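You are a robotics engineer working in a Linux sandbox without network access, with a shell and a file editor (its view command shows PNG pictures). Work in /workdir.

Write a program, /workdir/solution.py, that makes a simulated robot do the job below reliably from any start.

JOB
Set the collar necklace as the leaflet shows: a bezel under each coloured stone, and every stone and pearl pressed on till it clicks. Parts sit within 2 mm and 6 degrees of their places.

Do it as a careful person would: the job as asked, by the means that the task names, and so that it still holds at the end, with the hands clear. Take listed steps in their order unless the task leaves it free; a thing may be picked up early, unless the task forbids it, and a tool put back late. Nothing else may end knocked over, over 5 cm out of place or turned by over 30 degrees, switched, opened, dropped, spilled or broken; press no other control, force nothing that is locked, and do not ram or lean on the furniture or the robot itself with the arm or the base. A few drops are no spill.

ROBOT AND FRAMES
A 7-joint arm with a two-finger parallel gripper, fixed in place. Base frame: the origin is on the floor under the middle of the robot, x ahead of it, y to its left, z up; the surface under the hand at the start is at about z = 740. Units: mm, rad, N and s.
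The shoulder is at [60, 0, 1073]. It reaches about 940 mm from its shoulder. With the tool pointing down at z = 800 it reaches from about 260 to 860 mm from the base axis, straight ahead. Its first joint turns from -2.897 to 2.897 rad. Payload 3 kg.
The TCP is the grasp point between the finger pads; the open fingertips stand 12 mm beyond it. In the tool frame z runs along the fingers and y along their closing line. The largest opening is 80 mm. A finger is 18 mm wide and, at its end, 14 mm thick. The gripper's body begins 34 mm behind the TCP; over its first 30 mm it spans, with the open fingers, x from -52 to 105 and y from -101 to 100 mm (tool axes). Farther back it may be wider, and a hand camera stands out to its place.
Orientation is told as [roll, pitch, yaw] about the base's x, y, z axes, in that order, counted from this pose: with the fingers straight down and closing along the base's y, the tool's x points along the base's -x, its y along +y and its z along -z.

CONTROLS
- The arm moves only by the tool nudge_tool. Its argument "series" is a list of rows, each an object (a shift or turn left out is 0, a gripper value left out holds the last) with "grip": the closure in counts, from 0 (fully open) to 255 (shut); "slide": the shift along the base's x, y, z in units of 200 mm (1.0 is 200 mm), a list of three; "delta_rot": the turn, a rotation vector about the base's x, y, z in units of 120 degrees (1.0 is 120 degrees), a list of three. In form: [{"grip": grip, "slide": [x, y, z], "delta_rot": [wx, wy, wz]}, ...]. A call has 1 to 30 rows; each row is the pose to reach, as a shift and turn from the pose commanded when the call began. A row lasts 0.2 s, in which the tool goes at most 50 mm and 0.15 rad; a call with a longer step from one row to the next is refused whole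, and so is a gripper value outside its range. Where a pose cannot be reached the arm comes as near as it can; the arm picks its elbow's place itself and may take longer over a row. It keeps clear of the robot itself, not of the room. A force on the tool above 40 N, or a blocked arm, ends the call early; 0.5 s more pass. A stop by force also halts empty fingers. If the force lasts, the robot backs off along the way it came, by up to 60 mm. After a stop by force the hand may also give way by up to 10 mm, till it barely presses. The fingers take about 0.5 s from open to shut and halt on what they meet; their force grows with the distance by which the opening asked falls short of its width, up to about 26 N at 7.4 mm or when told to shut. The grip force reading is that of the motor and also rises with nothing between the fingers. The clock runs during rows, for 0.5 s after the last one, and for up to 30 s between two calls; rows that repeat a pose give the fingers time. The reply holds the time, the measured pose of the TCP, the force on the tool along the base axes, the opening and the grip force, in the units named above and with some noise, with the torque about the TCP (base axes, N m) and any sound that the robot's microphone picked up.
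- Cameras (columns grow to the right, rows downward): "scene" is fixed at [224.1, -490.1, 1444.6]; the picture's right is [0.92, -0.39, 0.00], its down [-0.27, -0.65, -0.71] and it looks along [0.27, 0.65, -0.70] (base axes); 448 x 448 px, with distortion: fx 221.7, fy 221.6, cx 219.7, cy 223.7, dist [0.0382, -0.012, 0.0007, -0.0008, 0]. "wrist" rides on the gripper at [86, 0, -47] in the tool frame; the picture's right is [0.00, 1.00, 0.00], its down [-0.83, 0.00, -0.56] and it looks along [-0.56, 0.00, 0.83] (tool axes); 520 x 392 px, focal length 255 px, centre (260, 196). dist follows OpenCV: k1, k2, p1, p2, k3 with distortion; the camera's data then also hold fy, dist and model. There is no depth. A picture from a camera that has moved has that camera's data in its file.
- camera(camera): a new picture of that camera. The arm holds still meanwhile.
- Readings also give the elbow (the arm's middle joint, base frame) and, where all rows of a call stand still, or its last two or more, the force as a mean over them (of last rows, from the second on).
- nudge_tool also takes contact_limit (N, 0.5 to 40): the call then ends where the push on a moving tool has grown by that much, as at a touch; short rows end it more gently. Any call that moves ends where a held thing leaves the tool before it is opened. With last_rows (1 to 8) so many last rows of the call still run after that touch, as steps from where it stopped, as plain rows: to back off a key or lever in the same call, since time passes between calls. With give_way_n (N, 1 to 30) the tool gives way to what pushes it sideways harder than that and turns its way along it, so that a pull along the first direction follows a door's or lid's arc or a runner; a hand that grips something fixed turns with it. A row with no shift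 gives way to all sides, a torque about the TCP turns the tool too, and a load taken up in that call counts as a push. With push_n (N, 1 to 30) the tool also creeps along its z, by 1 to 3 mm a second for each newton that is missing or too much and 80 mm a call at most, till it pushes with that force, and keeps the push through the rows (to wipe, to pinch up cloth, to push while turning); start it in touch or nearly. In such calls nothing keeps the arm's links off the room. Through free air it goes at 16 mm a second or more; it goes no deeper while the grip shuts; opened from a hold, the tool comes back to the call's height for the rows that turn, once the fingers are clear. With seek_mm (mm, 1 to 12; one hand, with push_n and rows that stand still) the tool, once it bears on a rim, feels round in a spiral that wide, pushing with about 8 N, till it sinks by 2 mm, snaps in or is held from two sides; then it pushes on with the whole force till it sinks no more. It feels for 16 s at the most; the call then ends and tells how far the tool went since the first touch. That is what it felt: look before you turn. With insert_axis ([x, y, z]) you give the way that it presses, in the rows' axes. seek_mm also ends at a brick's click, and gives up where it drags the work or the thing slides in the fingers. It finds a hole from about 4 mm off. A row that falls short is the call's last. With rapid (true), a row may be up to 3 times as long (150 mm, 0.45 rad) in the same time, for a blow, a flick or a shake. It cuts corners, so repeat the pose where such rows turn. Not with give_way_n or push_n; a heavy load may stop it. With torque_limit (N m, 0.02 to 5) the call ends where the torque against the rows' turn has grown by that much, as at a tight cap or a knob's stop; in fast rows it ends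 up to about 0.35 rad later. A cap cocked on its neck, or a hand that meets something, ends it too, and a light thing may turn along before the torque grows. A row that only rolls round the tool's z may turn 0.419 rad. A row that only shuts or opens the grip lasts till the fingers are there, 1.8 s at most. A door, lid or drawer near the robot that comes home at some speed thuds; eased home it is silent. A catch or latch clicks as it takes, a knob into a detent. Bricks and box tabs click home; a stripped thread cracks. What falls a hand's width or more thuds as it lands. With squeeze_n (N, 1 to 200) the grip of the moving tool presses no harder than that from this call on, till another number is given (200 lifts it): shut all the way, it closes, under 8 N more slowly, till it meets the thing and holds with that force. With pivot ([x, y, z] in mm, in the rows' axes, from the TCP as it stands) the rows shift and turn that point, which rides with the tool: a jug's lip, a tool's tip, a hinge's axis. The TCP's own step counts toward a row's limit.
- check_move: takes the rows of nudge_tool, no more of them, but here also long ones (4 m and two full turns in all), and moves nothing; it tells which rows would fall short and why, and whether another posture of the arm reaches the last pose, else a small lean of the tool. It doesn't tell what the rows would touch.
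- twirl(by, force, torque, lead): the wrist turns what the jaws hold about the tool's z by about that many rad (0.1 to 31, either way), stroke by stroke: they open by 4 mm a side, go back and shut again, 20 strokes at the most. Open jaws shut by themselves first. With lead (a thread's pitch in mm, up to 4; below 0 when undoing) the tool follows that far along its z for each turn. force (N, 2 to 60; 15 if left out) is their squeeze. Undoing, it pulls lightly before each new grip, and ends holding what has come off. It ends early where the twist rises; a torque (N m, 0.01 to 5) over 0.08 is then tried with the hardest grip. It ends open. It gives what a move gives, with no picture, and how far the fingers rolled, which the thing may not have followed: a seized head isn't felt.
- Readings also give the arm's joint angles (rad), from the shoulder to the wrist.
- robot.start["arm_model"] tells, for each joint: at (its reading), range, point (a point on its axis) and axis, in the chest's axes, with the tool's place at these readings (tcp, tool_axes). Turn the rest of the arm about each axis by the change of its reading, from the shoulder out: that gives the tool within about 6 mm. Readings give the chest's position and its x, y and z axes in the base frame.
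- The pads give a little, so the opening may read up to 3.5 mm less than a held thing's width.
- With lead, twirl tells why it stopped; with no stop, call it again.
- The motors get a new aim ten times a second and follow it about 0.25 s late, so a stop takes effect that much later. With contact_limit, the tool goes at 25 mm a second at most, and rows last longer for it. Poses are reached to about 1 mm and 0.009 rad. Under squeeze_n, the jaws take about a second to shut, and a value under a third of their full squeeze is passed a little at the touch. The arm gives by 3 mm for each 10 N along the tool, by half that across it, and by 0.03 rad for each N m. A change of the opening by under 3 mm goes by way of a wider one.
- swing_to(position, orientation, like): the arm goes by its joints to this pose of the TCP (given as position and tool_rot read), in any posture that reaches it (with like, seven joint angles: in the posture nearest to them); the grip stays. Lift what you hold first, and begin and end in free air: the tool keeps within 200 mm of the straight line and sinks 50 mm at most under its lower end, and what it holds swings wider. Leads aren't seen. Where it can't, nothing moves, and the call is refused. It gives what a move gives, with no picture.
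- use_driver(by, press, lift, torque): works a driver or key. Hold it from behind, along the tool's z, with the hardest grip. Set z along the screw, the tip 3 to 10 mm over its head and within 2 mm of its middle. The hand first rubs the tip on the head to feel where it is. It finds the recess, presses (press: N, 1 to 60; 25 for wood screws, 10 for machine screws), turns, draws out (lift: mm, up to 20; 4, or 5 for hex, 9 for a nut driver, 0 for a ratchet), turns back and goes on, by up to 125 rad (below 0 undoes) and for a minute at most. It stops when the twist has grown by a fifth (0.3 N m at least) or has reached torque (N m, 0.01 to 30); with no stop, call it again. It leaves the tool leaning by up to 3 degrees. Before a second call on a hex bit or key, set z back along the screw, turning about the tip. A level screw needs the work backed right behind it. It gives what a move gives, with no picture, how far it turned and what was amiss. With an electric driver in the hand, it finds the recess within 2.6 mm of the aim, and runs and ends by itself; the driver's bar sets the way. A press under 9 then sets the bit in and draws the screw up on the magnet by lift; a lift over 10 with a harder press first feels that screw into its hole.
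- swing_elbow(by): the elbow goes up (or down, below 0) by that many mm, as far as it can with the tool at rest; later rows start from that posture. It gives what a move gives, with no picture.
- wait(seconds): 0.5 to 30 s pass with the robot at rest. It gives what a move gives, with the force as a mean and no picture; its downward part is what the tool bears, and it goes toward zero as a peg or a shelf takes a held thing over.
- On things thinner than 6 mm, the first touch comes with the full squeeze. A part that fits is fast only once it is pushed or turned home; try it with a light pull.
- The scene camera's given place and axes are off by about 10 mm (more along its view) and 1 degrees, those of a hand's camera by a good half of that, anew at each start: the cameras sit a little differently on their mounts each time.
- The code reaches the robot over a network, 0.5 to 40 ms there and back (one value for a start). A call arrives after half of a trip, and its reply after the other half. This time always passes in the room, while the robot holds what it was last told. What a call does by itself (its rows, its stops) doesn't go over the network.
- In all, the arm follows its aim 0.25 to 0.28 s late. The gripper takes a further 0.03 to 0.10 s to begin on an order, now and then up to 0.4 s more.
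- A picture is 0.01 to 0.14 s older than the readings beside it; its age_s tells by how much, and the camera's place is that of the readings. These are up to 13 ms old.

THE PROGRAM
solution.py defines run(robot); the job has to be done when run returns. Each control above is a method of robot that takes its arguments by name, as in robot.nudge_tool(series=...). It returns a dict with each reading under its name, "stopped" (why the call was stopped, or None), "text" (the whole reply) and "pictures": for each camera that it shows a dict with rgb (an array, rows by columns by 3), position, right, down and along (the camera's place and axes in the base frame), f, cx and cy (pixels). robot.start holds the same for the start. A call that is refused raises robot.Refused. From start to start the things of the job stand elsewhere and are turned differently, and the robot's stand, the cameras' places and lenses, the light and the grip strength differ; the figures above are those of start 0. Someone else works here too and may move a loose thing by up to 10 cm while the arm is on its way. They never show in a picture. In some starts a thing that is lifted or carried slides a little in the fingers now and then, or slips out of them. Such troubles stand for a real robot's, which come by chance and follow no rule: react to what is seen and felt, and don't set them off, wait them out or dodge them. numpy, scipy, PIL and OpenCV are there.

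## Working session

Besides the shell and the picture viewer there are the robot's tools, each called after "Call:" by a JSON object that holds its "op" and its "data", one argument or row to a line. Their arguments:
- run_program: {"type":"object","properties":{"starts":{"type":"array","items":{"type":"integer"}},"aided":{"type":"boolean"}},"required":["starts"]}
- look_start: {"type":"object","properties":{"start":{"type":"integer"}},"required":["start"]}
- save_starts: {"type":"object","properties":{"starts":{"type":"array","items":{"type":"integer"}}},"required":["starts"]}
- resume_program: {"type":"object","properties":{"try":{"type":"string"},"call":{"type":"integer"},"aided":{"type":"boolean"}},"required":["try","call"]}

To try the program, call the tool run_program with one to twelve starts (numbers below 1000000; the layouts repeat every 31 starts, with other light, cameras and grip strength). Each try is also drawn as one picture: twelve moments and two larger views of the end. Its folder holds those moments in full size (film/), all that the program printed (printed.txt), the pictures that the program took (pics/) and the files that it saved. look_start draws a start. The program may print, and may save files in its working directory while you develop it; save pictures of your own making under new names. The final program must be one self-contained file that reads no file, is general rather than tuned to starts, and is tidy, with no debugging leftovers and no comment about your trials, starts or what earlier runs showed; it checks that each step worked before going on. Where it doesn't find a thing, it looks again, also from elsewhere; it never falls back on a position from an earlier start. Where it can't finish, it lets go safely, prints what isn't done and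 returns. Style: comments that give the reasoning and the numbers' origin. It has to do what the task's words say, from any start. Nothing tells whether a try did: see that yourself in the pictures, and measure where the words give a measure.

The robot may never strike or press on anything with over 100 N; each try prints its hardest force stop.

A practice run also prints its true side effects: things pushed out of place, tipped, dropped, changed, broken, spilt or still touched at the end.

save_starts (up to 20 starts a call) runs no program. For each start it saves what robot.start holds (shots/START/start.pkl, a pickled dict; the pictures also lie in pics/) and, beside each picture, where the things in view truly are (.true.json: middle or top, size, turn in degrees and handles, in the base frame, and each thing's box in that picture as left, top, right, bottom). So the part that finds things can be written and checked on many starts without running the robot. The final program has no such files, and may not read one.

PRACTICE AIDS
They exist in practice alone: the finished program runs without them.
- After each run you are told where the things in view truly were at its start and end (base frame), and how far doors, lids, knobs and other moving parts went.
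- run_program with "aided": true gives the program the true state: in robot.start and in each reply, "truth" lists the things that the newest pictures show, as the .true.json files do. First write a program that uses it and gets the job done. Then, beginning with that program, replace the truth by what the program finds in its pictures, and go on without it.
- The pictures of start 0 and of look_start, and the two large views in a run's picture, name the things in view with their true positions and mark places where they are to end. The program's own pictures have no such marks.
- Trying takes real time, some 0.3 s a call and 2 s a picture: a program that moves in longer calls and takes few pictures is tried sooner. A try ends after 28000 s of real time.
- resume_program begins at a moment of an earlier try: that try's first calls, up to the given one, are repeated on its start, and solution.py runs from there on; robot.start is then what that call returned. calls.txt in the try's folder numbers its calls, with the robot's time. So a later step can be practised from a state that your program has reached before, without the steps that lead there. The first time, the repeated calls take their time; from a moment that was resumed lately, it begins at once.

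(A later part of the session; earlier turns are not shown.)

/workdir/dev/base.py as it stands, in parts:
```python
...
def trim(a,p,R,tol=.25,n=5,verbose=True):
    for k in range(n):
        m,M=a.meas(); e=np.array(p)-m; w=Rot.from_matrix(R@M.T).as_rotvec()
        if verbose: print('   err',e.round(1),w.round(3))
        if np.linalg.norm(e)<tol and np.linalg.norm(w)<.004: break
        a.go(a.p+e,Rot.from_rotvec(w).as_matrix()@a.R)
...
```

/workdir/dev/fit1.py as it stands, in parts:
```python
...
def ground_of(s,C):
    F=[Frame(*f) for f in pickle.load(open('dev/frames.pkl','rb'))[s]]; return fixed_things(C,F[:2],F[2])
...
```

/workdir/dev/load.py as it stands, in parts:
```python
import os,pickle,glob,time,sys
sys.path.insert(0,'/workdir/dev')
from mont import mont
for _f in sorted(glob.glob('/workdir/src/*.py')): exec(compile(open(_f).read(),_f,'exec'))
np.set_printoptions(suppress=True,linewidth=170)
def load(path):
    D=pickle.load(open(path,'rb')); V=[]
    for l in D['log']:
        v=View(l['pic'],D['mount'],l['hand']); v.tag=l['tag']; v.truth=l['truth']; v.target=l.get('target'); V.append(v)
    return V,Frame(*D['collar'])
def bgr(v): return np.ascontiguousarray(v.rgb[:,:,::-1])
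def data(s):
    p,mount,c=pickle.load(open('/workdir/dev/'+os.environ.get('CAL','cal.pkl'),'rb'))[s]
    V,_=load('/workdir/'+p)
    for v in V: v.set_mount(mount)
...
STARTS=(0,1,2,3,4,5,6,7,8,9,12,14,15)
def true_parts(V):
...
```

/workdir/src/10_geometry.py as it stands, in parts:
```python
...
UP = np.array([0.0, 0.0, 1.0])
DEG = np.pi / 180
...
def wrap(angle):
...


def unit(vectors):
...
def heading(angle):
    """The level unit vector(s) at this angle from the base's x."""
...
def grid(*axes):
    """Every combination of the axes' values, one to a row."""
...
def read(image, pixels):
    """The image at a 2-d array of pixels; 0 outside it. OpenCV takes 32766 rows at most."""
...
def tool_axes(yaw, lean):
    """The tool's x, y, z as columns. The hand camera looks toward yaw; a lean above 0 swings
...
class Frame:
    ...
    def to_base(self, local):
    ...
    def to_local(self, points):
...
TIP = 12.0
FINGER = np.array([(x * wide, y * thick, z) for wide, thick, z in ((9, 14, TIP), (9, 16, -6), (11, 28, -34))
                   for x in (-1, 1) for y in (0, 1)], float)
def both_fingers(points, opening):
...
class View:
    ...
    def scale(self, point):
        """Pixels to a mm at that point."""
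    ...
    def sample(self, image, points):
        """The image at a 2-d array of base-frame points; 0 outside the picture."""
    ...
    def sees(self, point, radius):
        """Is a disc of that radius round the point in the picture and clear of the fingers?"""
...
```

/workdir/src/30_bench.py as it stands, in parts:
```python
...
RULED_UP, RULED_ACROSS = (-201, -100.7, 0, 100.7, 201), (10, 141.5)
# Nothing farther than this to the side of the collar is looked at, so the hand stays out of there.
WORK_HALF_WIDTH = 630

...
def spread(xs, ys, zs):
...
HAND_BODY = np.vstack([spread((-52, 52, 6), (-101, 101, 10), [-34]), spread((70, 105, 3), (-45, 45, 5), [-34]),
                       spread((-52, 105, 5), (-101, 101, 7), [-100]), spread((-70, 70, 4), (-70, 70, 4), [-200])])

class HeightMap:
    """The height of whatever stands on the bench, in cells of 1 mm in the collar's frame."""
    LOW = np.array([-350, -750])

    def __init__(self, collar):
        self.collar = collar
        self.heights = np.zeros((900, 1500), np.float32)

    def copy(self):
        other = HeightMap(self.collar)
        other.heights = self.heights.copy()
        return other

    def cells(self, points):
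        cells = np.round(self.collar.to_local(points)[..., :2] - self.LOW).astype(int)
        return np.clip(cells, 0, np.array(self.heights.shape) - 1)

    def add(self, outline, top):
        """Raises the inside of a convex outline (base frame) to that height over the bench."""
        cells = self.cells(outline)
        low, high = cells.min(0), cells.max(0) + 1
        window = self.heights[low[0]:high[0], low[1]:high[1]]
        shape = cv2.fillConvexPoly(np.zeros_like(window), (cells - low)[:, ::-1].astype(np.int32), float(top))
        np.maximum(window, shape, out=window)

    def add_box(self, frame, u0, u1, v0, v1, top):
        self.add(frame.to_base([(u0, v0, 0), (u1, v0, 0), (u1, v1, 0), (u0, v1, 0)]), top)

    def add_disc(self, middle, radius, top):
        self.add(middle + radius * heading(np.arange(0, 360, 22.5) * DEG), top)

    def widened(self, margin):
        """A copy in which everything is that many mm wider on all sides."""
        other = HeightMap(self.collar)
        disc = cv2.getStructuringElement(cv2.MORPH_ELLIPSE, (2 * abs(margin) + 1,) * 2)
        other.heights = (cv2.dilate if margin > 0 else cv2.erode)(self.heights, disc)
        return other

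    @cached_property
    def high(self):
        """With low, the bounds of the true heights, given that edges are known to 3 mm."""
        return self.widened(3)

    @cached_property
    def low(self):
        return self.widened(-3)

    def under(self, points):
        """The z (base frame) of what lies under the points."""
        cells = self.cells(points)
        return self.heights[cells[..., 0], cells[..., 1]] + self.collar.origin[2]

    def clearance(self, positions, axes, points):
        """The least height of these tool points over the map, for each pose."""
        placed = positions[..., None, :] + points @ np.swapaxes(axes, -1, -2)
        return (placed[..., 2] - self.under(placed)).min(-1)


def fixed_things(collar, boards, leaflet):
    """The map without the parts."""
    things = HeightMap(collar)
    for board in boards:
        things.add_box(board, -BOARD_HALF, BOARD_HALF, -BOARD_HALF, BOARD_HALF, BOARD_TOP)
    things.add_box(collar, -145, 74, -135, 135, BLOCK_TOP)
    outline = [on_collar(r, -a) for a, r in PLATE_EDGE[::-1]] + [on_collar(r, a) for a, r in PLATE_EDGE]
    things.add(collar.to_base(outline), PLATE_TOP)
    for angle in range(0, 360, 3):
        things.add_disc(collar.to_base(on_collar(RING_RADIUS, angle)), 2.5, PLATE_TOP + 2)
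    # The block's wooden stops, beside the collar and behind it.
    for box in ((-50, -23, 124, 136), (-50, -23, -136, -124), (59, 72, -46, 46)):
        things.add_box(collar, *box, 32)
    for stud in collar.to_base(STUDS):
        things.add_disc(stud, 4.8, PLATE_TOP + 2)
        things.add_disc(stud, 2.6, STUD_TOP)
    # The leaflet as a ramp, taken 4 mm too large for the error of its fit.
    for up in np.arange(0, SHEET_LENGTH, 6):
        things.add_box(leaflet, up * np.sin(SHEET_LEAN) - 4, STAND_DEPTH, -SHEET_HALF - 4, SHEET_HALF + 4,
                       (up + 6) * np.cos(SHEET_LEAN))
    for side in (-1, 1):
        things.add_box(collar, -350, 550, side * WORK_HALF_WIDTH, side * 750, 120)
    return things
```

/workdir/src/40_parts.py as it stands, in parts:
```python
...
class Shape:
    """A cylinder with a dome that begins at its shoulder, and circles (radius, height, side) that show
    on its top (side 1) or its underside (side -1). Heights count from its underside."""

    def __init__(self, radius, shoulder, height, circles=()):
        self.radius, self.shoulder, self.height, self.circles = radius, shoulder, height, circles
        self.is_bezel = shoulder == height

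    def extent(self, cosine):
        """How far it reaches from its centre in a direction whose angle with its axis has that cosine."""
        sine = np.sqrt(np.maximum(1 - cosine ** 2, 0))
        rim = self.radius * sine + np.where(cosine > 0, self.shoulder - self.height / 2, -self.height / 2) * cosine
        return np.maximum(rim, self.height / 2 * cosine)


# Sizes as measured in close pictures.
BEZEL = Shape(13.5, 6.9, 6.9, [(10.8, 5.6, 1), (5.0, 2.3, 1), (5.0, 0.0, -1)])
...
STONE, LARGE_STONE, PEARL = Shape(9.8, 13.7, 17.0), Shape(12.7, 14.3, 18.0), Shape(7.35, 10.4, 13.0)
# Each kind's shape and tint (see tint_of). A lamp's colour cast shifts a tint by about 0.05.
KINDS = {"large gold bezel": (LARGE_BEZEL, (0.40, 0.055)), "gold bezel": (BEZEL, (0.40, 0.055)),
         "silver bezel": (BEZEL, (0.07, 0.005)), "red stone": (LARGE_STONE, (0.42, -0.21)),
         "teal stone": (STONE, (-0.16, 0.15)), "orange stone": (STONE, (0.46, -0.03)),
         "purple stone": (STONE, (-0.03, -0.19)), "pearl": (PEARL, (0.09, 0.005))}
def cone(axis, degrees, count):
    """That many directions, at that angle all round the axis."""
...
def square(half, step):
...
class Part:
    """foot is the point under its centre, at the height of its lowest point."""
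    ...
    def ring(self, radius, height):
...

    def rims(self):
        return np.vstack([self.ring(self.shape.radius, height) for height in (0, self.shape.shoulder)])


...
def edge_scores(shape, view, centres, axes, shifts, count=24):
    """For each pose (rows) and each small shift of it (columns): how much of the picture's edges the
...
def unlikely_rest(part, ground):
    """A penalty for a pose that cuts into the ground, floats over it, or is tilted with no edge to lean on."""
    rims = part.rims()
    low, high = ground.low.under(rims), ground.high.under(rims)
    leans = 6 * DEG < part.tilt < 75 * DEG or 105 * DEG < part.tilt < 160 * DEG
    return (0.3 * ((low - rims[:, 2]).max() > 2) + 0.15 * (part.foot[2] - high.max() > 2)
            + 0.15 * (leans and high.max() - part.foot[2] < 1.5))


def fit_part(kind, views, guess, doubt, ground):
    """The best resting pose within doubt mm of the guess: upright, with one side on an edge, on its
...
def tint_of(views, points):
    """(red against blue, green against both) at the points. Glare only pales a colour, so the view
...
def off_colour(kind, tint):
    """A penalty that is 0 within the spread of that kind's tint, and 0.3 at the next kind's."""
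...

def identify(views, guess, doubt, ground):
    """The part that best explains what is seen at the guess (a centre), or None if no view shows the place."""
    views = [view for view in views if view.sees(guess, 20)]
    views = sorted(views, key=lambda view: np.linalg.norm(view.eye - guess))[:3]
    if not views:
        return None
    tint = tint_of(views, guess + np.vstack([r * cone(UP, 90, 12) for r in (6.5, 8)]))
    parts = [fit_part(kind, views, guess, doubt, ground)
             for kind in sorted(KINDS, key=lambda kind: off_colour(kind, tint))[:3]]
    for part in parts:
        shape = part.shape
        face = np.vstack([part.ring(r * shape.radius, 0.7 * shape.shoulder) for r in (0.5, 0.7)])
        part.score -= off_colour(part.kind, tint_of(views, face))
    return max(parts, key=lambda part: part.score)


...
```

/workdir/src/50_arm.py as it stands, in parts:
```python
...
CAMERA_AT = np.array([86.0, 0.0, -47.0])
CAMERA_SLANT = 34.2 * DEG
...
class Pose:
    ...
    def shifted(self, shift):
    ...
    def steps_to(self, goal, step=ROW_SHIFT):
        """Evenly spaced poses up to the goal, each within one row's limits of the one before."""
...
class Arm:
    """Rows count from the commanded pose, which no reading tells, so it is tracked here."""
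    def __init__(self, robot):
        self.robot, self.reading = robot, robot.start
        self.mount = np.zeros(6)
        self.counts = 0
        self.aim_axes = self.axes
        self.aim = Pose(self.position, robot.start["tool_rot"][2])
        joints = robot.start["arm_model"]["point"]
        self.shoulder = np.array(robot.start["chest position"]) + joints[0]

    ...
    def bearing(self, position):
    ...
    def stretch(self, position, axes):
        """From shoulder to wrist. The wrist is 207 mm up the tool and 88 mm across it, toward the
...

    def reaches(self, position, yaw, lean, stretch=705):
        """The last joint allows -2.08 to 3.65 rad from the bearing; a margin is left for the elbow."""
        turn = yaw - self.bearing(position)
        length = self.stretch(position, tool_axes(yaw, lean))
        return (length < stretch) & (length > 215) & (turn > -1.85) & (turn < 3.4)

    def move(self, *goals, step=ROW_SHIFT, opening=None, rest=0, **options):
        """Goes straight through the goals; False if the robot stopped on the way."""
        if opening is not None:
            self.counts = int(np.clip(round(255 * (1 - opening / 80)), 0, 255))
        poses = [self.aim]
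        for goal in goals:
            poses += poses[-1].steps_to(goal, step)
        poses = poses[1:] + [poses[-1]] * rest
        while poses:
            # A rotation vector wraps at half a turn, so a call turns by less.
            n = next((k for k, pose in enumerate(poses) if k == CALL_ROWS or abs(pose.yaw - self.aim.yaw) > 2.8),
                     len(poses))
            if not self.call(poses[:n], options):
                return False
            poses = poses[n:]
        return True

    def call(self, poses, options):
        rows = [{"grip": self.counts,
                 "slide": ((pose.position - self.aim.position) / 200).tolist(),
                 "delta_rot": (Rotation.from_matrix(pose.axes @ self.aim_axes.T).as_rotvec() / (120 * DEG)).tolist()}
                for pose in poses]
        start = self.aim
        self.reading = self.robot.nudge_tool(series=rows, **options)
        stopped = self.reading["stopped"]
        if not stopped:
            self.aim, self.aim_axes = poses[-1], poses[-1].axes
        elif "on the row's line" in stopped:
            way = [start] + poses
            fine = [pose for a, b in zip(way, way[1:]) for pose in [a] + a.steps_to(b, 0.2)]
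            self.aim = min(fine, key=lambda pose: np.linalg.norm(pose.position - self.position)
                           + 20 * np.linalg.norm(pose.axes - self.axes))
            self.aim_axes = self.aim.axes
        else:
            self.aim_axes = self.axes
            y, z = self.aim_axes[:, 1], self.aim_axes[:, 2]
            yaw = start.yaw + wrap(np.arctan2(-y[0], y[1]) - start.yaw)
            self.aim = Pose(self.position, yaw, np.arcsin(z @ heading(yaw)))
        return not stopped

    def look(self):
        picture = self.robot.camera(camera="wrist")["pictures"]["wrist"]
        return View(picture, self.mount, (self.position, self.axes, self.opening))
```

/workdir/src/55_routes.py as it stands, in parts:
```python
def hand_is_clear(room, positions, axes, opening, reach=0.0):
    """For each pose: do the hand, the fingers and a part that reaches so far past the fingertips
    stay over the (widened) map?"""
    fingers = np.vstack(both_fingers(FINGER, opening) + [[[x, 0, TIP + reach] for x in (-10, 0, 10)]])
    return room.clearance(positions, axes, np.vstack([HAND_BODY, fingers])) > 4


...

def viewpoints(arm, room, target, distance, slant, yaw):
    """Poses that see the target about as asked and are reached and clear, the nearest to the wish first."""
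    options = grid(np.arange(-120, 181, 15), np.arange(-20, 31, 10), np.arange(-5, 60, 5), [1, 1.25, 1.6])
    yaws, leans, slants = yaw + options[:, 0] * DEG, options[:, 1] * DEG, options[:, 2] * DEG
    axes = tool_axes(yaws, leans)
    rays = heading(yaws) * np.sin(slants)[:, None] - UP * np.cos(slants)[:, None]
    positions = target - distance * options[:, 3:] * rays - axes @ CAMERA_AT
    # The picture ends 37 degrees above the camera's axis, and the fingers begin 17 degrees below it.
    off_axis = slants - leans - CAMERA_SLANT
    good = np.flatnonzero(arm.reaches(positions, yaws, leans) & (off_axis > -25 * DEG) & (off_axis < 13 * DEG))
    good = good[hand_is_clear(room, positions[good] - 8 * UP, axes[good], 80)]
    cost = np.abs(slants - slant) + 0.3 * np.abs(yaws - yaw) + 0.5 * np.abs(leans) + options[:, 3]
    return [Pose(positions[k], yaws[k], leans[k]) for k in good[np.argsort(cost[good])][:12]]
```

View /workdir/view/a.png

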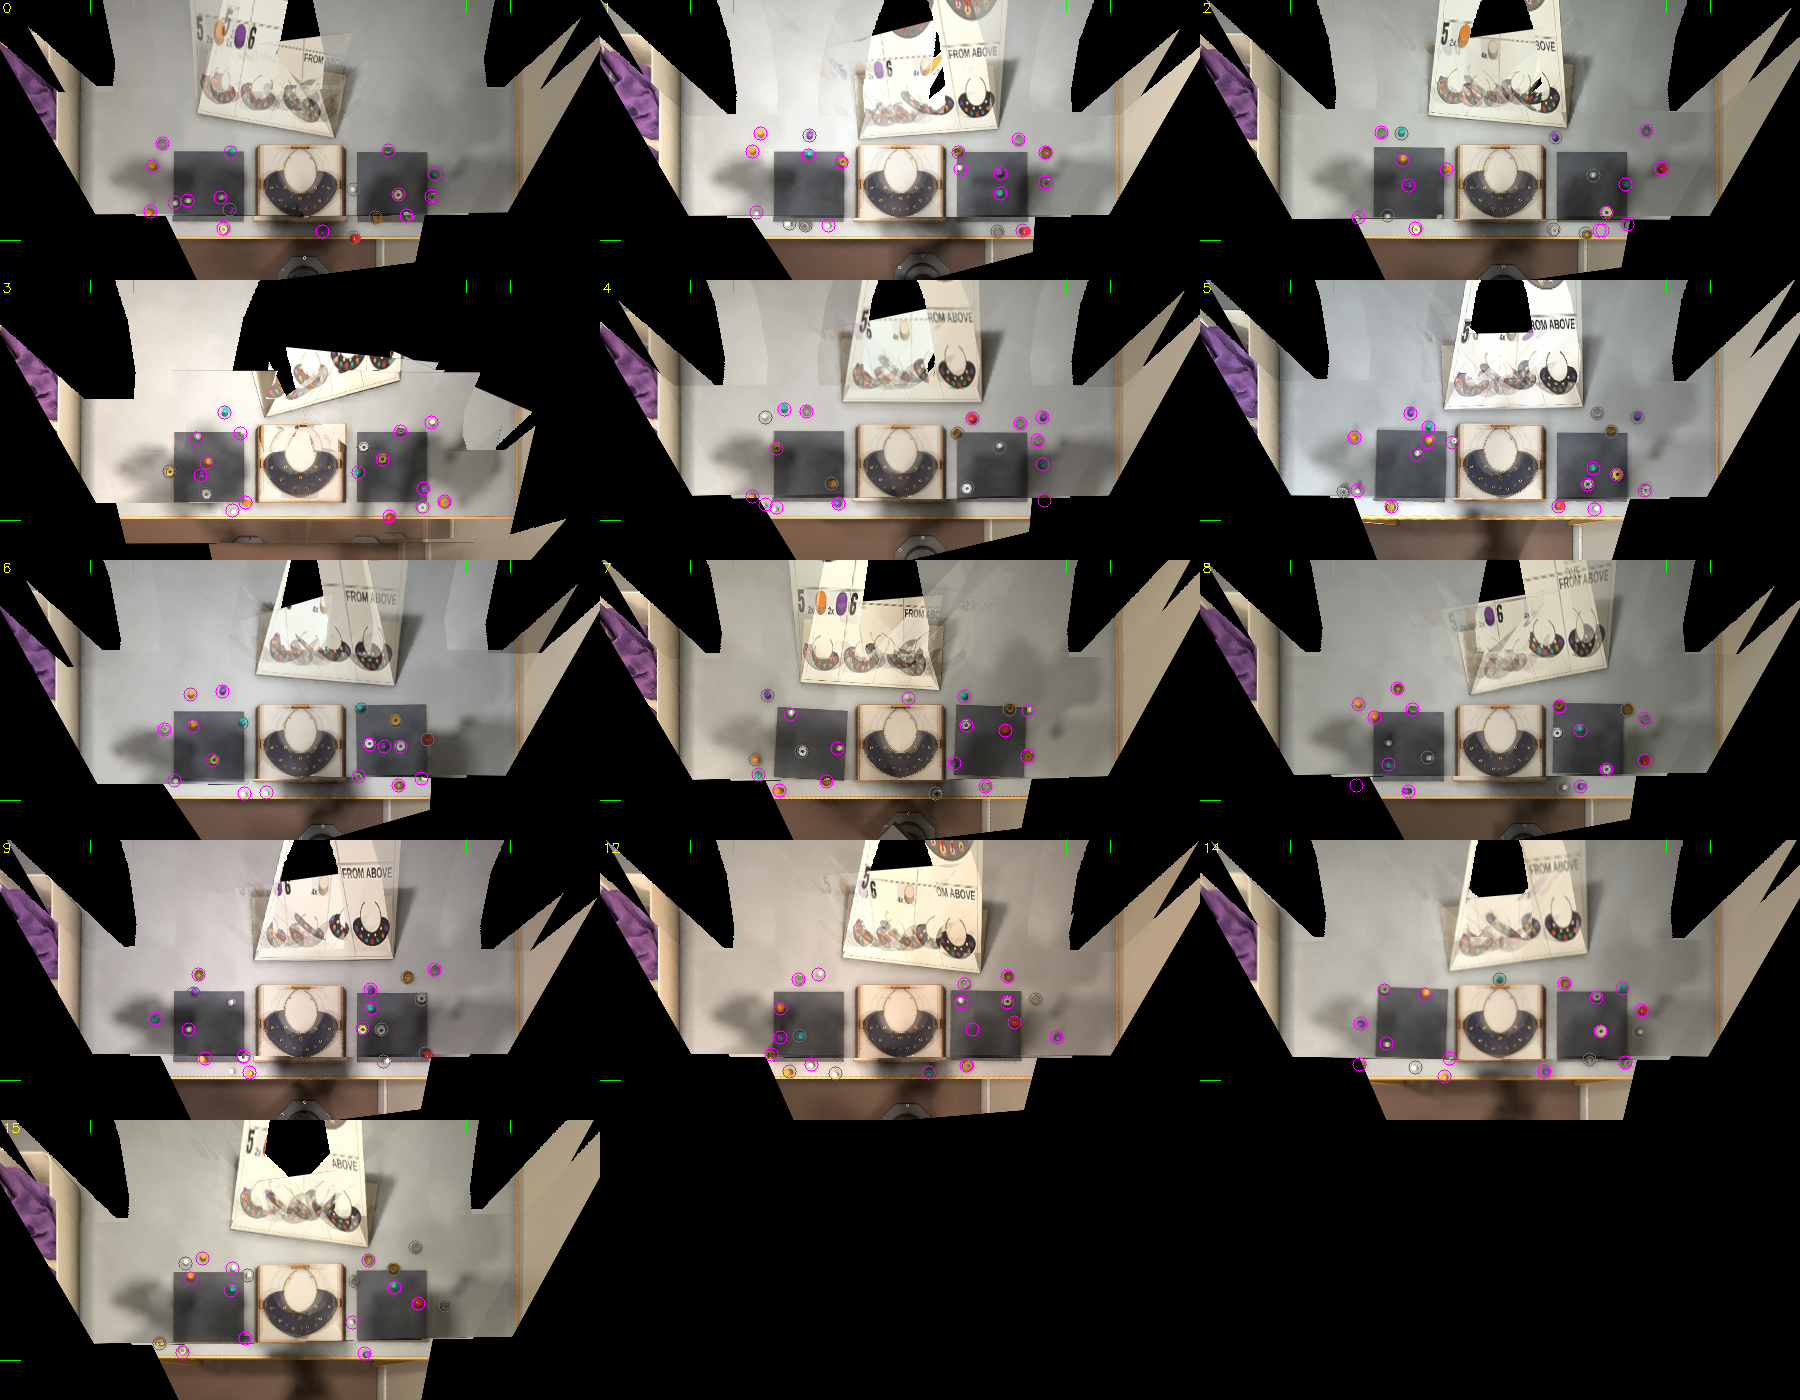

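```bash
cd /workdir; python3 - <<'E'
s=open('src/30_bench.py').read()
a=s.index('class HeightMap'); b=s.index('def fixed_things')
s=s[:a]+'''class HeightMap:
    """The height of whatever stands on the bench, in cells of 1 mm in the collar's frame."""
    LOW = np.array([-350, -750])

    def __init__(self, collar):
        self.collar = collar
        self.heights = np.zeros((900, 1500), np.float32)
        self.widened = {}

    def cells(self, points):
        cells = np.round(self.collar.to_local(points)[..., :2] - self.LOW).astype(int)
        return np.clip(cells, 0, np.array(self.heights.shape) - 1)

    def add(self, points, top):
        """Raises the convex hull of the points (base frame) to that height over the bench."""
        cells = self.cells(points)
        low, high = cells.min(0), cells.max(0) + 1
        window = self.heights[low[0]:high[0], low[1]:high[1]]
        hull = cv2.convexHull((cells - low)[:, ::-1].astype(np.int32))
        np.maximum(window, cv2.fillConvexPoly(np.zeros_like(window), hull, float(top)), out=window)
        self.widened = {}

    def add_box(self, frame, u0, u1, v0, v1, top):
        self.add(frame.to_base(grid([u0, u1], [v0, v1], [0])), top)

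    def add_disc(self, middle, radius, top):
        self.add(middle + radius * heading(np.arange(0, 360, 22.5) * DEG), top)

    def with_parts(self, parts):
        other = HeightMap(self.collar)
        other.heights = self.heights.copy()
        for part in parts:
            other.add(part.rims(), part.centre[2] + part.shape.extent(part.axis[2]) - self.collar.origin[2])
        return other

    def under(self, points, margin=0):
        """The z (base frame) of what lies under the points, with everything taken that many mm wider
        on all sides (or narrower, below 0)."""
        if margin not in self.widened:
            disc = cv2.getStructuringElement(cv2.MORPH_ELLIPSE, (2 * abs(margin) + 1,) * 2)
            self.widened[margin] = (cv2.dilate if margin > 0 else cv2.erode)(self.heights, disc)
        cells = self.cells(points)
        return self.widened[margin][cells[..., 0], cells[..., 1]] + self.collar.origin[2]

    def clearance(self, positions, axes, points, margin):
        """The least height of these tool points over the map, for each pose."""
        placed = positions[..., None, :] + points @ np.swapaxes(axes, -1, -2)
        return (placed[..., 2] - self.under(placed, margin)).min(-1)

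    def in_sight(self, eyes, target):
        """For each eye: does nothing stand between it and the target?"""
        rays = target + unit(eyes - target)[..., None, :] * np.arange(12, 150, 4)[:, None]
        return (rays[..., 2] > self.under(rays)).all(-1)


'''+s[b:]
s=s.replace("side * 750, 120)","side * 750, 600)")
s=s.replace("# Nothing farther than this to the side of the collar is looked at, so the hand stays out of there.\nWORK_HALF_WIDTH = 630",
"# The bench's front edge, and how far the hand may go to either side: a wall and a basket stand beyond.\nFRONT_EDGE, WORK_HALF_WIDTH = -196, 630")
open('src/30_bench.py','w').write(s)

s=open('src/55_routes.py').read()
s=s.replace('''    stay over the (widened) map?"""''','''    pass over the map, with 12 mm to spare sideways for the corners that the arm cuts?"""''')
s=s.replace("np.vstack([HAND_BODY, fingers])) > 4","np.vstack([HAND_BODY, fingers]), 12) > 4")
s=s.replace("for x in (-10, 0, 10)]]","for x in (-14, 0, 14)]]")
a=s.index('def viewpoints')
s=s[:a]+'''def viewpoints(arm, room, target, distance, slant, yaws, yaw_weight):
    """Poses that see the target about as asked, toward one of the yaws, and are reached and clear;
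    the nearest to the wish first."""
    options = grid(np.arange(-120, 181, 15), np.arange(-20, 31, 10), np.arange(-5, 65, 5), [1, 1.25, 1.6])
    yaw, leans, slants = room.collar.yaw + options[:, 0] * DEG, options[:, 1] * DEG, options[:, 2] * DEG
    axes = tool_axes(yaw, leans)
    eyes = target - distance * options[:, 3:] * (heading(yaw) * np.sin(slants)[:, None] - UP * np.cos(slants)[:, None])
    positions = eyes - axes @ CAMERA_AT
    # The picture ends 37 degrees above the camera's axis, and the fingers begin 17 degrees below it.
    off_axis = slants - leans - CAMERA_SLANT
    good = np.flatnonzero(arm.reaches(positions, yaw, leans) & (off_axis > -25 * DEG) & (off_axis < 13 * DEG))
    good = good[hand_is_clear(room, positions[good] - 8 * UP, axes[good], 80)]
    cost = (np.abs(slants - slant) + yaw_weight * np.abs(wrap(yaw[:, None] - yaws)).min(1) + 0.5 * np.abs(leans)
            + 0.05 * np.abs(yaw - arm.aim.yaw) + options[:, 3] + 2 * ~room.in_sight(eyes, target + 4 * UP))
    return [Pose(positions[k], yaw[k], leans[k]) for k in good[np.argsort(cost[good])][:12]]
'''
open('src/55_routes.py','w').write(s)

s=open('src/40_parts.py').read()
s=s.replace("low, high = ground.low.under(rims), ground.high.under(rims)","# Edges are known to 3 mm.\n    low, high = ground.under(rims, -3), ground.under(rims, 3)")
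s=s.replace('''    on its top (side 1) or its underside (side -1). Heights count from its underside."""

    def __init__(self, radius, shoulder, height, circles=()):
        self.radius, self.shoulder, self.height, self.circles = radius, shoulder, height, circles
''','''    on its top (side 1) or its underside (side -1). Heights count from its underside; grip is that of
    the fingertips when it is set."""

    def __init__(self, radius, shoulder, height, grip, circles=()):
        self.radius, self.shoulder, self.height, self.grip, self.circles = radius, shoulder, height, grip, circles
''')
a=s.index('# Sizes as measured'); b=s.index("# Each kind's")
s=s[:a]+'''# Sizes as measured in close pictures. The fingertips stay 2 mm over the plate, or over the bezel's rim.
BEZEL = Shape(13.5, 6.9, 6.9, 2.0, [(10.8, 5.6, 1), (5.0, 2.3, 1), (5.0, 0.0, -1)])
LARGE_BEZEL = Shape(16.5, 6.9, 6.9, 2.0, [(13.7, 5.8, 1), (5.0, 2.4, 1), (5.0, 0.0, -1)])
STONE, LARGE_STONE, PEARL = Shape(9.8, 13.7, 17.0, 6.5), Shape(12.7, 14.3, 18.0, 6.5), Shape(7.35, 10.4, 13.0, 3.0)
'''+s[b:]
a=s.index('def identify(')
s=s[:a]+'''def too_dull(part, views):
    """A penalty for a pearl that is no brighter than its surroundings: a board's corner, or a bezel's hole."""
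    ratios = []
    for view in views:
        round_sight = cone(unit(view.eye - part.centre), 90, 16)
        shades = view.sample(view.rgb, part.centre + np.array([4 * round_sight, 14 * round_sight])).mean(2)
        inside, outside = np.percentile(shades, 70, axis=1)
        ratios.append(inside / (outside + 1))
    return np.clip(1.0 - max(ratios), 0, 0.4) if part.shape is PEARL else 0.0


def identify(views, guess, doubt, ground):
    """The part that best explains what the views show at the guess (a centre)."""
    tint = tint_of(views, guess + np.vstack([r * cone(UP, 90, 12) for r in (6.5, 8)]))
    parts = [fit_part(kind, views, guess, doubt, ground)
             for kind in sorted(KINDS, key=lambda kind: off_colour(kind, tint))[:3]]
    for part in parts:
        face = np.vstack([part.ring(r * part.shape.radius, 0.7 * part.shape.shoulder) for r in (0.5, 0.7)])
        part.score -= off_colour(part.kind, tint_of(views, face)) + too_dull(part, views)
    return max(parts, key=lambda part: part.score * np.sqrt(part.shape.radius))


def views_of(views, ground, point, radius):
    """The three nearest views that show the point and so many mm round it."""
    views = [view for view in views if view.sees(point, radius) and ground.in_sight(view.eye, point + 4 * UP)]
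    return sorted(views, key=lambda view: np.linalg.norm(view.eye - point))[:3]


def likely_places(views, ground, tiles):
    """Centres in the tiles (32 mm square) where a view shows something like an upright part, the
    likeliest first. The outline is worked out once for each tile and slid over it."""
    rows = []
    for tile in tiles:
        tile = np.r_[tile[:2], np.median(ground.under(tile + square(16, 4)))]
        for view in views_of(views, ground, tile + 6 * UP, 0)[:2]:
            # An edge's crest is about 1.5 pixels wide.
            shifts = square(16, np.clip(1.5 / view.scale(tile), 0.8, 2)) @ ground.collar.axes.T
            for shape in (BEZEL, LARGE_BEZEL, STONE, LARGE_STONE, PEARL):
                centre = tile + UP * shape.height / 2
                scores = edge_scores(shape, view, centre[None], UP[None], shifts, 16)[0]
                rows += [(scores[k], *(centre + shifts[k])) for k in np.argsort(-scores)[:30] if scores[k] > 0.13]
    places = []
    for _, *centre in sorted(rows, reverse=True):
        if all(np.hypot(*(centre - other)[:2]) > 16 for other in places):
            places.append(np.array(centre))
    return places


def find_parts(views, ground, tiles):
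    """All the parts in the tiles. Real ones score 0.25 to 1.2; shadows and corners, mostly under 0.2."""
    found = []
    for place in likely_places(views, ground, tiles):
        near = views_of(views, ground, place, 12)
        if near and not any(part.covers(place) for part in found if part.score > 0.4):
            found.append(identify(near, place, 6, ground))
    parts = []
    for part in sorted(found, key=lambda part: -part.score * np.sqrt(part.shape.radius)):
        if part.score > 0.18 and not any(other.covers(part.centre) for other in parts):
            parts.append(part)
    return parts
'''
s=s.replace('''    def rims(self):''','''    def covers(self, centre):
        """Is that too near for another part's centre?"""
        return np.hypot(*(centre - self.centre)[:2]) < self.shape.radius + 6

    def rims(self):''')
open('src/40_parts.py','w').write(s)

s=open('src/50_arm.py').read()
s=s.replace('''        self.counts = 0
''','''        self.counts, self.clicks = 0, 0
''')
s=s.replace('''        stopped = self.reading["stopped"]
''','''        self.clicks += "snap" in str(self.reading.get("heard"))
        stopped = self.reading["stopped"]
''')
s=s.replace('''        if opening is not None:
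            self.counts = int(np.clip(round(255 * (1 - opening / 80)), 0, 255))
        poses = [self.aim]
        for goal in goals:
            poses += poses[-1].steps_to(goal, step)
        poses = poses[1:] + [poses[-1]] * rest
''','''        poses = [self.aim]
        for goal in goals:
            poses += poses[-1].steps_to(goal, step)
        poses += [poses[-1]] * rest
        if opening is None:
            del poses[0]
        else:
            self.counts = int(np.clip(round(255 * (1 - opening / 80)), 0, 255))
''')
s=s.replace('''"""Goes straight through the goals; False if the robot stopped on the way."""''','''"""Sets the opening in a row of its own, goes straight through the goals and rests for so many
        rows; False if the robot stopped on the way."""''')
s=s.replace('''    def look(self):''','''    def trim(self, position, within):
        """The arm lands up to 3 mm off its aim, but its readings are true to 0.1 mm."""
        for _ in range(3):
            error = (position - self.position) * [1, 1, 0]
            if np.linalg.norm(error) < within or not self.move(self.aim.shifted(error)):
                break

    def look(self):''')
open('src/50_arm.py','w').write(s)
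E
cat > src/60_grips.py <<'E'


# ---------------------------------------------------------------------------------------------
# Grips
# ---------------------------------------------------------------------------------------------

# With the fingertips on the bench, the gripper's body touches it just beyond the first lean and the
# camera just beyond the second.
LEAN_BACK, LEAN_FORWARD = -44 * DEG, 21 * DEG
# A part that is held within this of the tool's axis can go straight on to its stud.
TRUE_ENOUGH = 8 * DEG


class Hold:
    """A part in the hand: its centre and its axis in the tool's axes, and its width between the pads."""

    def __init__(self, kind, offset, axis, width):
        self.kind, self.shape, self.offset, self.axis, self.width = kind, KINDS[kind][0], offset, axis, width
        self.upright_lean = np.arctan2(-axis[0], -axis[2])
        self.past_tips = offset[2] + self.shape.extent(axis[2]) - TIP
        grip_error = self.past_tips - self.shape.grip
        self.is_true = (-axis[2] > np.cos(TRUE_ENOUGH) and abs(axis[1]) < 0.09 and abs(offset[0]) < 5
                        and -1.5 < grip_error < self.shape.shoulder - self.shape.grip - 3)

    def position_for(self, foot, axes):
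        """Where the TCP is when the part's lowest point is at the height of foot and its centre over it."""
        return foot + self.shape.extent(-(axes @ self.axis)[..., 2:]) * UP - axes @ self.offset


def swept_fingers(width, opening):
    """Points about 3 mm apart on the fingers' ends and sides, from the part's width out to the opening."""
    points = []
    for z in (TIP, 8, 4, 0, -6, -14, -24, -34):
        wide, thick = (np.interp(-z, -FINGER[::4, 2], FINGER[3::4, k]) for k in (0, 1))
        layer = spread((-wide, wide, 7), ((width - opening) / 2, thick, 7), [z])
        points.append(layer if z == TIP else layer[(np.abs(layer[:, 0]) == wide) | (layer[:, 1] == thick)])
    return np.vstack(both_fingers(np.vstack(points), opening))


def room_to_work(room, positions, axes, width, opening):
    """For each pose: how far it must be raised to clear the map, and a cost for how tight it then is."""
    fingers = swept_fingers(width, opening)
    gaps = [room.clearance(positions, axes, fingers, margin) for margin in (1, 3, 6)]
    lift = np.maximum(np.maximum(1.0 - gaps[0], 3.0 - room.clearance(positions, axes, HAND_BODY, 12)), 0)
    return lift, 14 * (gaps[1] + lift < 0.5) + 4 * (gaps[2] + lift < 0.5)


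def plan_grasp(arm, room, part, failed_yaws):
    """The best (pose, opening, width) to take the part, or None. Best is to hold it along its axis.
    Next best is a hold from which it can be set down as nearly upright as may be. Costs are in
    degrees of tilt left over, or what is worth as much."""
    shape, lying = part.shape, abs(part.axis[2]) < 0.6
    yaws = arm.aim.yaw + np.arange(-240, 241, 15) * DEG
    if abs(part.axis[2]) < 0.995:
        yaws = np.r_[yaws, np.arctan2(part.axis[1], part.axis[0]) + np.arange(-4, 6) * np.pi / 2]
    plans = []
    for yaw in yaws[arm.wrist_allows(part.centre, yaws)]:
        # Level pads can take a part by its wall or, when it lies on its side, by its ends.
        skew = abs(part.axis @ heading(yaw + np.pi / 2))
        by_ends = skew > 0.97
        if skew > (0.17 if lying else 0.5) and not by_ends:
            continue
        along = np.arctan2(-part.axis @ heading(yaw), part.axis[2])
        leans = np.r_[np.linspace(LEAN_BACK, LEAN_FORWARD, 9), np.array([0, 26, 31]) * DEG, np.clip(along, -0.6, 0.6)]
        leans, across = grid(leans, [-6, -3, 0, 3, 6]).T
        axes, to_upright = tool_axes(yaw, leans), wrap(leans - along)
        aligned = np.abs(to_upright) < TRUE_ENOUGH
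        depth = np.where(aligned, TIP + shape.grip - shape.height / 2, TIP - 6)
        positions = part.centre - axes[..., 0] * across[:, None] - axes[..., 2] * depth[:, None]
        width = shape.extent(skew) + shape.extent(-skew)
        for gap, price in ((4.0, 0), (2.2, 10)):
            lift, tight = room_to_work(room, positions, axes, width, width + 2 * gap)
            raised = positions + lift[:, None] * UP
            # How much of the line where a pad meets the wall is on the pad.
            line = part.centre + np.outer(np.linspace(0, shape.shoulder, 12) - shape.height / 2, part.axis)
            x, _, z = np.moveaxis((line - raised[:, None]) @ axes, -1, 0)
            bite = (np.clip((TIP - z) / 2, 0, 1) * np.clip((9 - np.abs(x)) / 2, 0, 1)).mean(1) * shape.shoulder
            left_over = np.maximum(np.maximum(to_upright - LEAN_FORWARD, LEAN_BACK - to_upright), 0) / DEG
            cost = (price + tight + 3 * np.maximum(5.5 - bite, 0) + 1.5 * np.abs(across) + 0.1 * np.abs(leans) / DEG
                    + (150 if by_ends else left_over + 60 * skew + 0.2 * np.abs(to_upright) / DEG)
                    + 25 * ~(aligned & (skew < 0.09) & (lift < 1.5) & (np.abs(across) < 5))
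                    + 3 * abs(yaw - arm.aim.yaw) + 2 * abs(yaw - room.collar.yaw)
                    + sum(40 * (abs(np.sin(yaw - failed)) < 0.35) for failed in failed_yaws))
            for k in np.flatnonzero((bite > 1.8) & arm.reaches(raised, yaw, leans)):
                plans.append((cost[k], raised[k], yaw, leans[k], width + 2 * gap, width))
    if not plans:
        return None
    _, position, yaw, lean, opening, width = min(plans, key=lambda plan: plan[0])
    return Pose(position, yaw, lean), opening, width


def plan_release(arm, room, hold, foot, leans, drop):
    """The best (cost, pose) to let the held part go at foot, from no more than drop mm over it, or None."""
    yaws, leans = grid(arm.aim.yaw + np.arange(-240, 241, 10) * DEG, leans).T
    axes = tool_axes(yaws, leans)
    positions = hold.position_for(foot, axes)
    lift, tight = room_to_work(room, positions, axes, hold.width, hold.width + 5)
    positions += lift[:, None] * UP
    cost = (np.abs(wrap(leans - hold.upright_lean)) / DEG + 6 * lift + tight
            + 3 * np.abs(yaws - arm.aim.yaw) + 2 * np.abs(yaws - room.collar.yaw))
    good = np.flatnonzero((lift <= drop) & arm.reaches(positions, yaws, leans))
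    if not len(good):
        return None
    k = good[cost[good].argmin()]
    return cost[k], Pose(positions[k], yaws[k], leans[k])


def free_spots(arm, room, near):
    """Level places beside the block, well inside the bench and the arm's reach, the nearest first."""
    sideways = np.arange(190, 451, 15)
    spots = room.collar.to_base(grid(np.arange(FRONT_EDGE + 90, 40, 15), np.r_[-sideways, sideways], [0]))
    spots[:, 2] = room.under(spots)
    around = spots[:, None] + 18 * cone(UP, 90, 12)
    level = np.maximum(room.under(around, 14).max(1), spots[:, 2]) == room.under(around, -14).min(1)
    reached = arm.reaches(spots + 14 * UP, arm.bearing(spots), 0, 670) & (np.hypot(*spots[:, :2].T) > 380)
    spots = spots[level & reached]
    return spots[np.argsort(np.linalg.norm(spots - near, axis=1))]


def fit_held(view, hold):
    """(Hold, score) as the view shows it between the pads. One view can't tell a slide across the pads
    from one along them, so all of it is taken as across."""
    position, axes, _ = view.hand
    best = hold.offset, hold.axis
    for half, step, turns in ((12, 0.4, np.arange(-30, 31, 3)), (0.6, 0.1, np.arange(-3, 3.1, 1))):
        part_axes = Rotation.from_rotvec(np.outer(turns * DEG, [0, 1, 0])).apply(best[1])
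        shifts = grid(np.arange(-half, half + 0.01, step), [-0.4, 0, 0.4], [0])
        scores = edge_scores(hold.shape, view, np.tile(position + axes @ best[0], (len(turns), 1)),
                             part_axes @ axes.T, shifts @ axes.T, 32)
        scores -= 0.1 * np.linalg.norm(part_axes - hold.axis, axis=1, keepdims=True)
        a, s = np.unravel_index(scores.argmax(), scores.shape)
        best = best[0] + shifts[s] * [1, 0, 0], part_axes[a]
    return Hold(hold.kind, *best, hold.width), float(scores.max())
E
python3 - <<'E'
s=open('/workdir/src/50_arm.py').read()
a=s.index('    def reaches('); b=s.index('    def move(')
s=s[:a]+'''    def wrist_allows(self, position, yaw):
        """The last joint allows -2.08 to 3.65 rad from the bearing; a margin is left for the elbow."""
        turn = yaw - self.bearing(position)
        return (turn > -1.85) & (turn < 3.4)

    def reaches(self, position, yaw, lean, stretch=705):
        length = self.stretch(position, tool_axes(yaw, lean))
        return (length < stretch) & (length > 215) & self.wrist_allows(position, yaw)

'''+s[b:]
open('/workdir/src/50_arm.py','w').write(s)
E
cat > dev/plan.py <<'E'
exec(open('dev/fit1.py').read().split("if __name__")[0])
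class R: pass
for s in STARTS:
    V,C=data(s); G=ground_of(s,C); r=R(); r.start=pickle.load(open(f'shots/{s}/start.pkl','rb')); arm=Arm(r); arm.aim=Pose([0,0,0],C.yaw)
    K={'bezel':'gold bezel','large bezel':'large gold bezel','snap stone':'teal stone','large snap stone':'red stone','snap pearl':'pearl'}
    parts=[]
    for t in true_parts(V):
        c=np.array(t['centre']); p=None
        if t['tilt']:
            vs=[v for v in V if v.target and v.target['centre']==t['centre']]
            if vs: p=identify(vs,c,3,G)
        parts.append(p or Part(K[t['name']],np.r_[c[:2],max(740,t['foot_top_z'][0])]))
    t0=time.time(); n=0
    for p in parts:
        room=G.with_parts([q for q in parts if q is not p]); pl=plan_grasp(arm,room,p,[])
        if pl is None: print(s,p.kind,C.to_local(p.centre).round(),round(p.tilt/DEG),'NO PLAN'); continue
        P,op,w=pl; h=Hold(p.kind,(p.centre-P.position)@P.axes,p.axis@P.axes,w)
        if h.is_true and p.tilt<.1 and op-w>7: n+=1; continue
        o=''
        if not h.is_true:
            sp=free_spots(arm,room,p.centre); rl=[plan_release(arm,room,h,f,np.clip([h.upright_lean],LEAN_BACK,.6 if abs(h.upright_lean)<.6 else LEAN_FORWARD),2.5) for f in sp[:12:3]]
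            o=(len(sp),[x and round(x[0]) for x in rl])
        print(s,p.kind,C.to_local(p.centre).round(),'tilt',round(p.tilt/DEG),'yaw',round((P.yaw-C.yaw)/DEG),'lean',round(P.lean/DEG),'gap',round((op-w)/2,1),'off',h.offset.round(1),'need',round(h.upright_lean/DEG),'skew',h.axis[1].round(2),h.is_true,o)
    print(s,'plain',n,round((time.time()-t0)/len(parts),2))
E
python3 dev/plan.py
```

```text
0 silver bezel [  69. -265.    8.] tilt 20 yaw 0 lean -28 gap 4.0 off [-0.  -0.  10.5] need -8 skew 0.03 False (143, [0, 0, 0, 0])
0 pearl [ -48. -162.    8.] tilt 17 yaw 88 lean -11 gap 4.0 off [-0.2 -0.   9.3] need 6 skew -0.0 True 
0 plain 16 0.63
1 gold bezel [  65. -175.    8.] tilt 20 yaw 0 lean 0 gap 4.0 off [ 0.   0.  11.1] need 19 skew 0.14 False (169, [5, 0, 0, 0])
1 silver bezel [-157.  284.    7.] tilt 16 yaw 15 lean 13 gap 2.2 off [ 0.2  0.  11.3] need -3 skew -0.02 True 
1 pearl [-151.  331.    7.] tilt 90 yaw 2 lean 26 gap 4.0 off [ 2.5 -0.  11.1] need -64 skew -0.0 False (169, [26, 26, 26, 26])
1 plain 15 0.8
2 gold bezel [122. 355.   3.] tilt 0 yaw 180 lean -20 gap 4.0 off [-2.1 -0.  11.9] need -20 skew 0.0 False (151, [3, 0, 3, 3])
2 silver bezel [-153. -382.    7.] tilt 17 yaw 39 lean 17 gap 4.0 off [-0.  -0.  10.5] need 0 skew -0.0 True 
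2 gold bezel [ 128. -439.    3.] tilt 0 yaw 0 lean 13 gap 4.0 off [ 1.2 -0.  11.3] need 13 skew 0.0 False (151, [0, 4, 0, 0])
2 orange stone [ 14. 161.  11.] tilt 21 yaw 85 lean 5 gap 4.0 off [0.1 0.  7.1] need -16 skew -0.0 False (152, [0, 0, 0, 0])
2 teal stone [ 107. -165.    9.] tilt 0 yaw 0 lean 13 gap 4.0 off [ 0.6 -0.   8.8] need 13 skew 0.0 False (151, [0, 0, 0, 0])
2 gold bezel [-173. -298.    3.] 0 NO PLAN
2 gold bezel [-171. -309.    3.] 0 NO PLAN
2 plain 12 0.64
3 gold bezel [-54. 392.   7.] tilt 14 yaw 90 lean 5 gap 4.0 off [ 0.1 -0.   7.1] need 19 skew 0.02 False (100, [None, None, None, None])
3 silver bezel [  67. -300.    9.] tilt 25 yaw -1 lean 0 gap 4.0 off [ 0.   0.  10.1] need 25 skew 0.0 False (102, [None, None, None, None])
3 orange stone [-147.  163.   11.] tilt 21 yaw 87 lean 5 gap 4.0 off [0.1 0.  7. ] need -17 skew 0.0 False (100, [0, 0, 0, 0])
3 teal stone [123. 228.   9.] tilt 0 yaw 165 lean -36 gap 4.0 off [-0.6  0.  11. ] need -36 skew 0.0 False (100, [None, None, None, None])
3 pearl [ 45. 310.  13.] tilt 0 yaw 0 lean 13 gap 4.0 off [ 0.5 -0.   8.3] need 13 skew 0.0 False (100, [0, 0, 0, 0])
3 pearl [  91. -395.    7.] tilt 0 yaw 0 lean 21 gap 4.0 off [ 1.2 -0.   9.1] need 21 skew 0.0 False (100, [2, 1, 4, 3])
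3 plain 12 0.55
4 gold bezel [  59. -172.    8.] tilt 21 yaw -90 lean 0 gap 4.0 off [ 0.   0.  10.9] need -21 skew 0.02 False (177, [9, 9, 9, 9])
4 purple stone [-150.  183.   12.] tilt 26 yaw -7 lean 26 gap 4.0 off [-0. -0. 10.] need 0 skew 0.0 True 
4 teal stone [132. 348.   9.] tilt 0 yaw 0 lean 13 gap 4.0 off [ 0.1 -0.   6.3] need 13 skew 0.0 False (176, [1, 0, 0, 0])
4 pearl [108. 405.   7.] tilt 0 yaw 15 lean 13 gap 4.0 off [ 0.5 -0.   8.3] need 13 skew 0.0 False (176, [0, 0, 0, 0])
4 plain 14 0.56
5 gold bezel [  68. -334.    7.] tilt 18 yaw 5 lean 5 gap 4.0 off [ 0.5  0.  12.4] need 22 skew 0.0 False (132, [3, 7, 3, 6])
5 gold bezel [ 120. -292.    3.] tilt 0 yaw 0 lean 21 gap 4.0 off [ 2.3 -0.  12. ] need 21 skew 0.0 False (132, [2, 2, 2, 3])
5 teal stone [119. 268.   8.] tilt 0 yaw -15 lean 13 gap 4.0 off [ 0.1 -0.   6.3] need 13 skew 0.0 False (132, [0, 0, 0, 0])
5 teal stone [ 47. 438.   8.] tilt 0 yaw 15 lean 13 gap 4.0 off [ 0.1 -0.   6.3] need 13 skew 0.0 False (132, [0, 0, 0, 0])
5 red stone [-160. -175.   11.] tilt 8 yaw 15 lean 8 gap 4.0 off [0.  0.  9.5] need 0 skew 0.0 True 
5 teal stone [ 107. -412.    8.] tilt 0 yaw 120 lean -36 gap 4.0 off [-4.3  0.  11.9] need -36 skew 0.0 False (132, [5, 4, 3, 3])
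5 pearl [ 32. 141.   6.] tilt 166 yaw 90 lean 5 gap 4.0 off [ 6.1 -0.   6.9] need -162 skew -0.05 False (132, [None, None, None, None])
5 plain 11 0.66
6 silver bezel [-127. -175.    8.] tilt 23 yaw -7 lean 23 gap 4.0 off [-0.   0.  10.6] need 0 skew -0.0 True 
6 gold bezel [ 12. 407.   3.] tilt 0 yaw 45 lean 21 gap 2.2 off [ 7.5 -0.   9.9] need 21 skew 0.0 False (97, [2, 1, 0, 0])
6 teal stone [125. 234.   8.] tilt 0 yaw 15 lean 13 gap 4.0 off [ 0.4 -0.   7.9] need 13 skew 0.0 False (97, [0, 0, 0, 0])
6 red stone [ -19. -383.   13.] tilt 21 yaw 85 lean 21 gap 4.0 off [-0.   0.   9.5] need 0 skew -0.0 True 
6 teal stone [115. 329.   8.] tilt 0 yaw 195 lean -36 gap 4.0 off [-1.5  0.   8.1] need -36 skew 0.0 False (97, [14, 10, 3, 3])
6 pearl [-134. -364.    7.] tilt 90 yaw -4 lean 26 gap 4.0 off [ 4.9 -0.  10. ] need -64 skew -0.0 False (97, [None, None, None, None])
6 plain 12 0.61
7 large gold bezel [ -68. -383.    7.] tilt 14 yaw 87 lean 14 gap 4.0 off [ 0.  -0.  10.6] need 0 skew 0.0 True 
7 gold bezel [-143.  220.    8.] tilt 20 yaw -5 lean 20 gap 4.0 off [-0.  -0.  10.5] need 0 skew -0.0 True 
7 pearl [  68. -386.    8.] tilt 95 yaw 90 lean 26 gap 4.0 off [ 2.4 -0.  10.9] need -69 skew -0.04 False (141, [37, 42, None, None])
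7 pearl [105. -25.   7.] 0 NO PLAN
7 plain 14 0.67
8 silver bezel [ 71. 264.   8.] tilt 20 yaw 6 lean -3 gap 4.0 off [-0.3 -0.  10.9] need 17 skew 0.0 False (129, [7, 7, 7, 10])
8 large gold bezel [  71. -381.    5.] tilt 7 yaw -90 lean -7 gap 4.0 off [ 3.  -0.  10.6] need 0 skew 0.03 True 
8 gold bezel [135. 307.   3.] tilt 0 yaw 0 lean 21 gap 4.0 off [ 2.3  0.  12. ] need 21 skew 0.0 False (126, [3, 5, 3, 1])
8 teal stone [ 86. 425.   9.] tilt 0 yaw 210 lean -28 gap 4.0 off [-2.9  0.  11.6] need -28 skew 0.0 False (126, [3, 3, 3, 2])
8 plain 13 0.67
9 silver bezel [-128.  169.    9.] tilt 24 yaw 85 lean 5 gap 4.0 off [ 0.4 -0.  10.4] need -19 skew -0.0 False (172, [13, 13, 13, 13])
9 purple stone [  72. -213.   12.] tilt 23 yaw 0 lean -23 gap 4.0 off [-0. -0. 10.] need 0 skew -0.0 True 
9 plain 14 0.58
12 gold bezel [  88. -194.    3.] tilt 0 yaw 0 lean 13 gap 4.0 off [ 1.2  0.  11.3] need 13 skew 0.0 False (155, [0, 0, 0, 0])
12 large gold bezel [-156. -199.    6.] tilt 11 yaw 0 lean 11 gap 4.0 off [-0.   0.  10.5] need 0 skew -0.03 True 
12 gold bezel [-122.  386.    8.] tilt 18 yaw 91 lean -18 gap 4.0 off [-0.  -0.  10.6] need 0 skew 0.0 True 
12 plain 17 0.56
14 silver bezel [-147. -376.    8.] tilt 20 yaw 15 lean 20 gap 4.0 off [ 0.   0.  10.6] need 0 skew -0.0 True 
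14 gold bezel [ 69. 347.   9.] tilt 0 yaw 15 lean 13 gap 4.0 off [ 1.2 -0.  11.3] need 13 skew 0.0 False (131, [0, 0, 0, 0])
14 teal stone [  76. -367.   11.] tilt 20 yaw -3 lean 0 gap 4.0 off [-3.   0.   7.7] need 20 skew -0.0 False (131, [4, 4, 5, 4])
14 pearl [-136.  152.    7.] tilt 90 yaw 81 lean 5 gap 4.0 off [ 6.4 -0.  10.4] need -85 skew 0.0 False (131, [None, None, None, None])
14 plain 14 0.7
15 gold bezel [ 136. -346.    3.] tilt 0 yaw 15 lean 21 gap 4.0 off [ 2.3 -0.  12. ] need 21 skew 0.0 False (151, [0, 3, 3, 1])
15 gold bezel [  98. -205.    3.] tilt 0 yaw 0 lean 13 gap 4.0 off [ 1.2  0.  11.3] need 13 skew 0.0 False (151, [0, 0, 0, 0])
15 large gold bezel [  71. -280.    8.] tilt 17 yaw 15 lean -11 gap 4.0 off [-3.3  0.  11.9] need 5 skew -0.09 False (151, [3, 0, 0, 0])
15 silver bezel [  34. -164.    9.] tilt 24 yaw -89 lean 5 gap 4.0 off [0.3 0.  9.9] need -19 skew -0.0 False (153, [None, None, None, None])
15 purple stone [-135.  165.   12.] tilt 26 yaw 90 lean 5 gap 4.0 off [ 0.  -0.   6.5] need -21 skew -0.0 False (151, [8, 7, 6, 5])
15 teal stone [105. 293.   8.] tilt 0 yaw 0 lean 21 gap 4.0 off [ 1.9 -0.  10.9] need 21 skew 0.0 False (151, [1, 0, 0, 0])
15 pearl [ -88. -155.    8.] tilt 96 yaw -77 lean 5 gap 4.0 off [ 0.4 -0.  10.5] need -91 skew 0.0 False (151, [51, 51, 51, 52])
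15 pearl [ 53. 159.   7.] tilt 90 yaw 94 lean 5 gap 4.0 off [ 0.4  0.  10.8] need -85 skew -0.0 False (151, [53, 49, 50, 48])
15 pearl [ 89. 344.   6.] tilt 0 yaw 15 lean 21 gap 4.0 off [1.2 0.  9.1] need 21 skew 0.0 False (151, [0, 0, 0, 0])
15 plain 9 0.81
```

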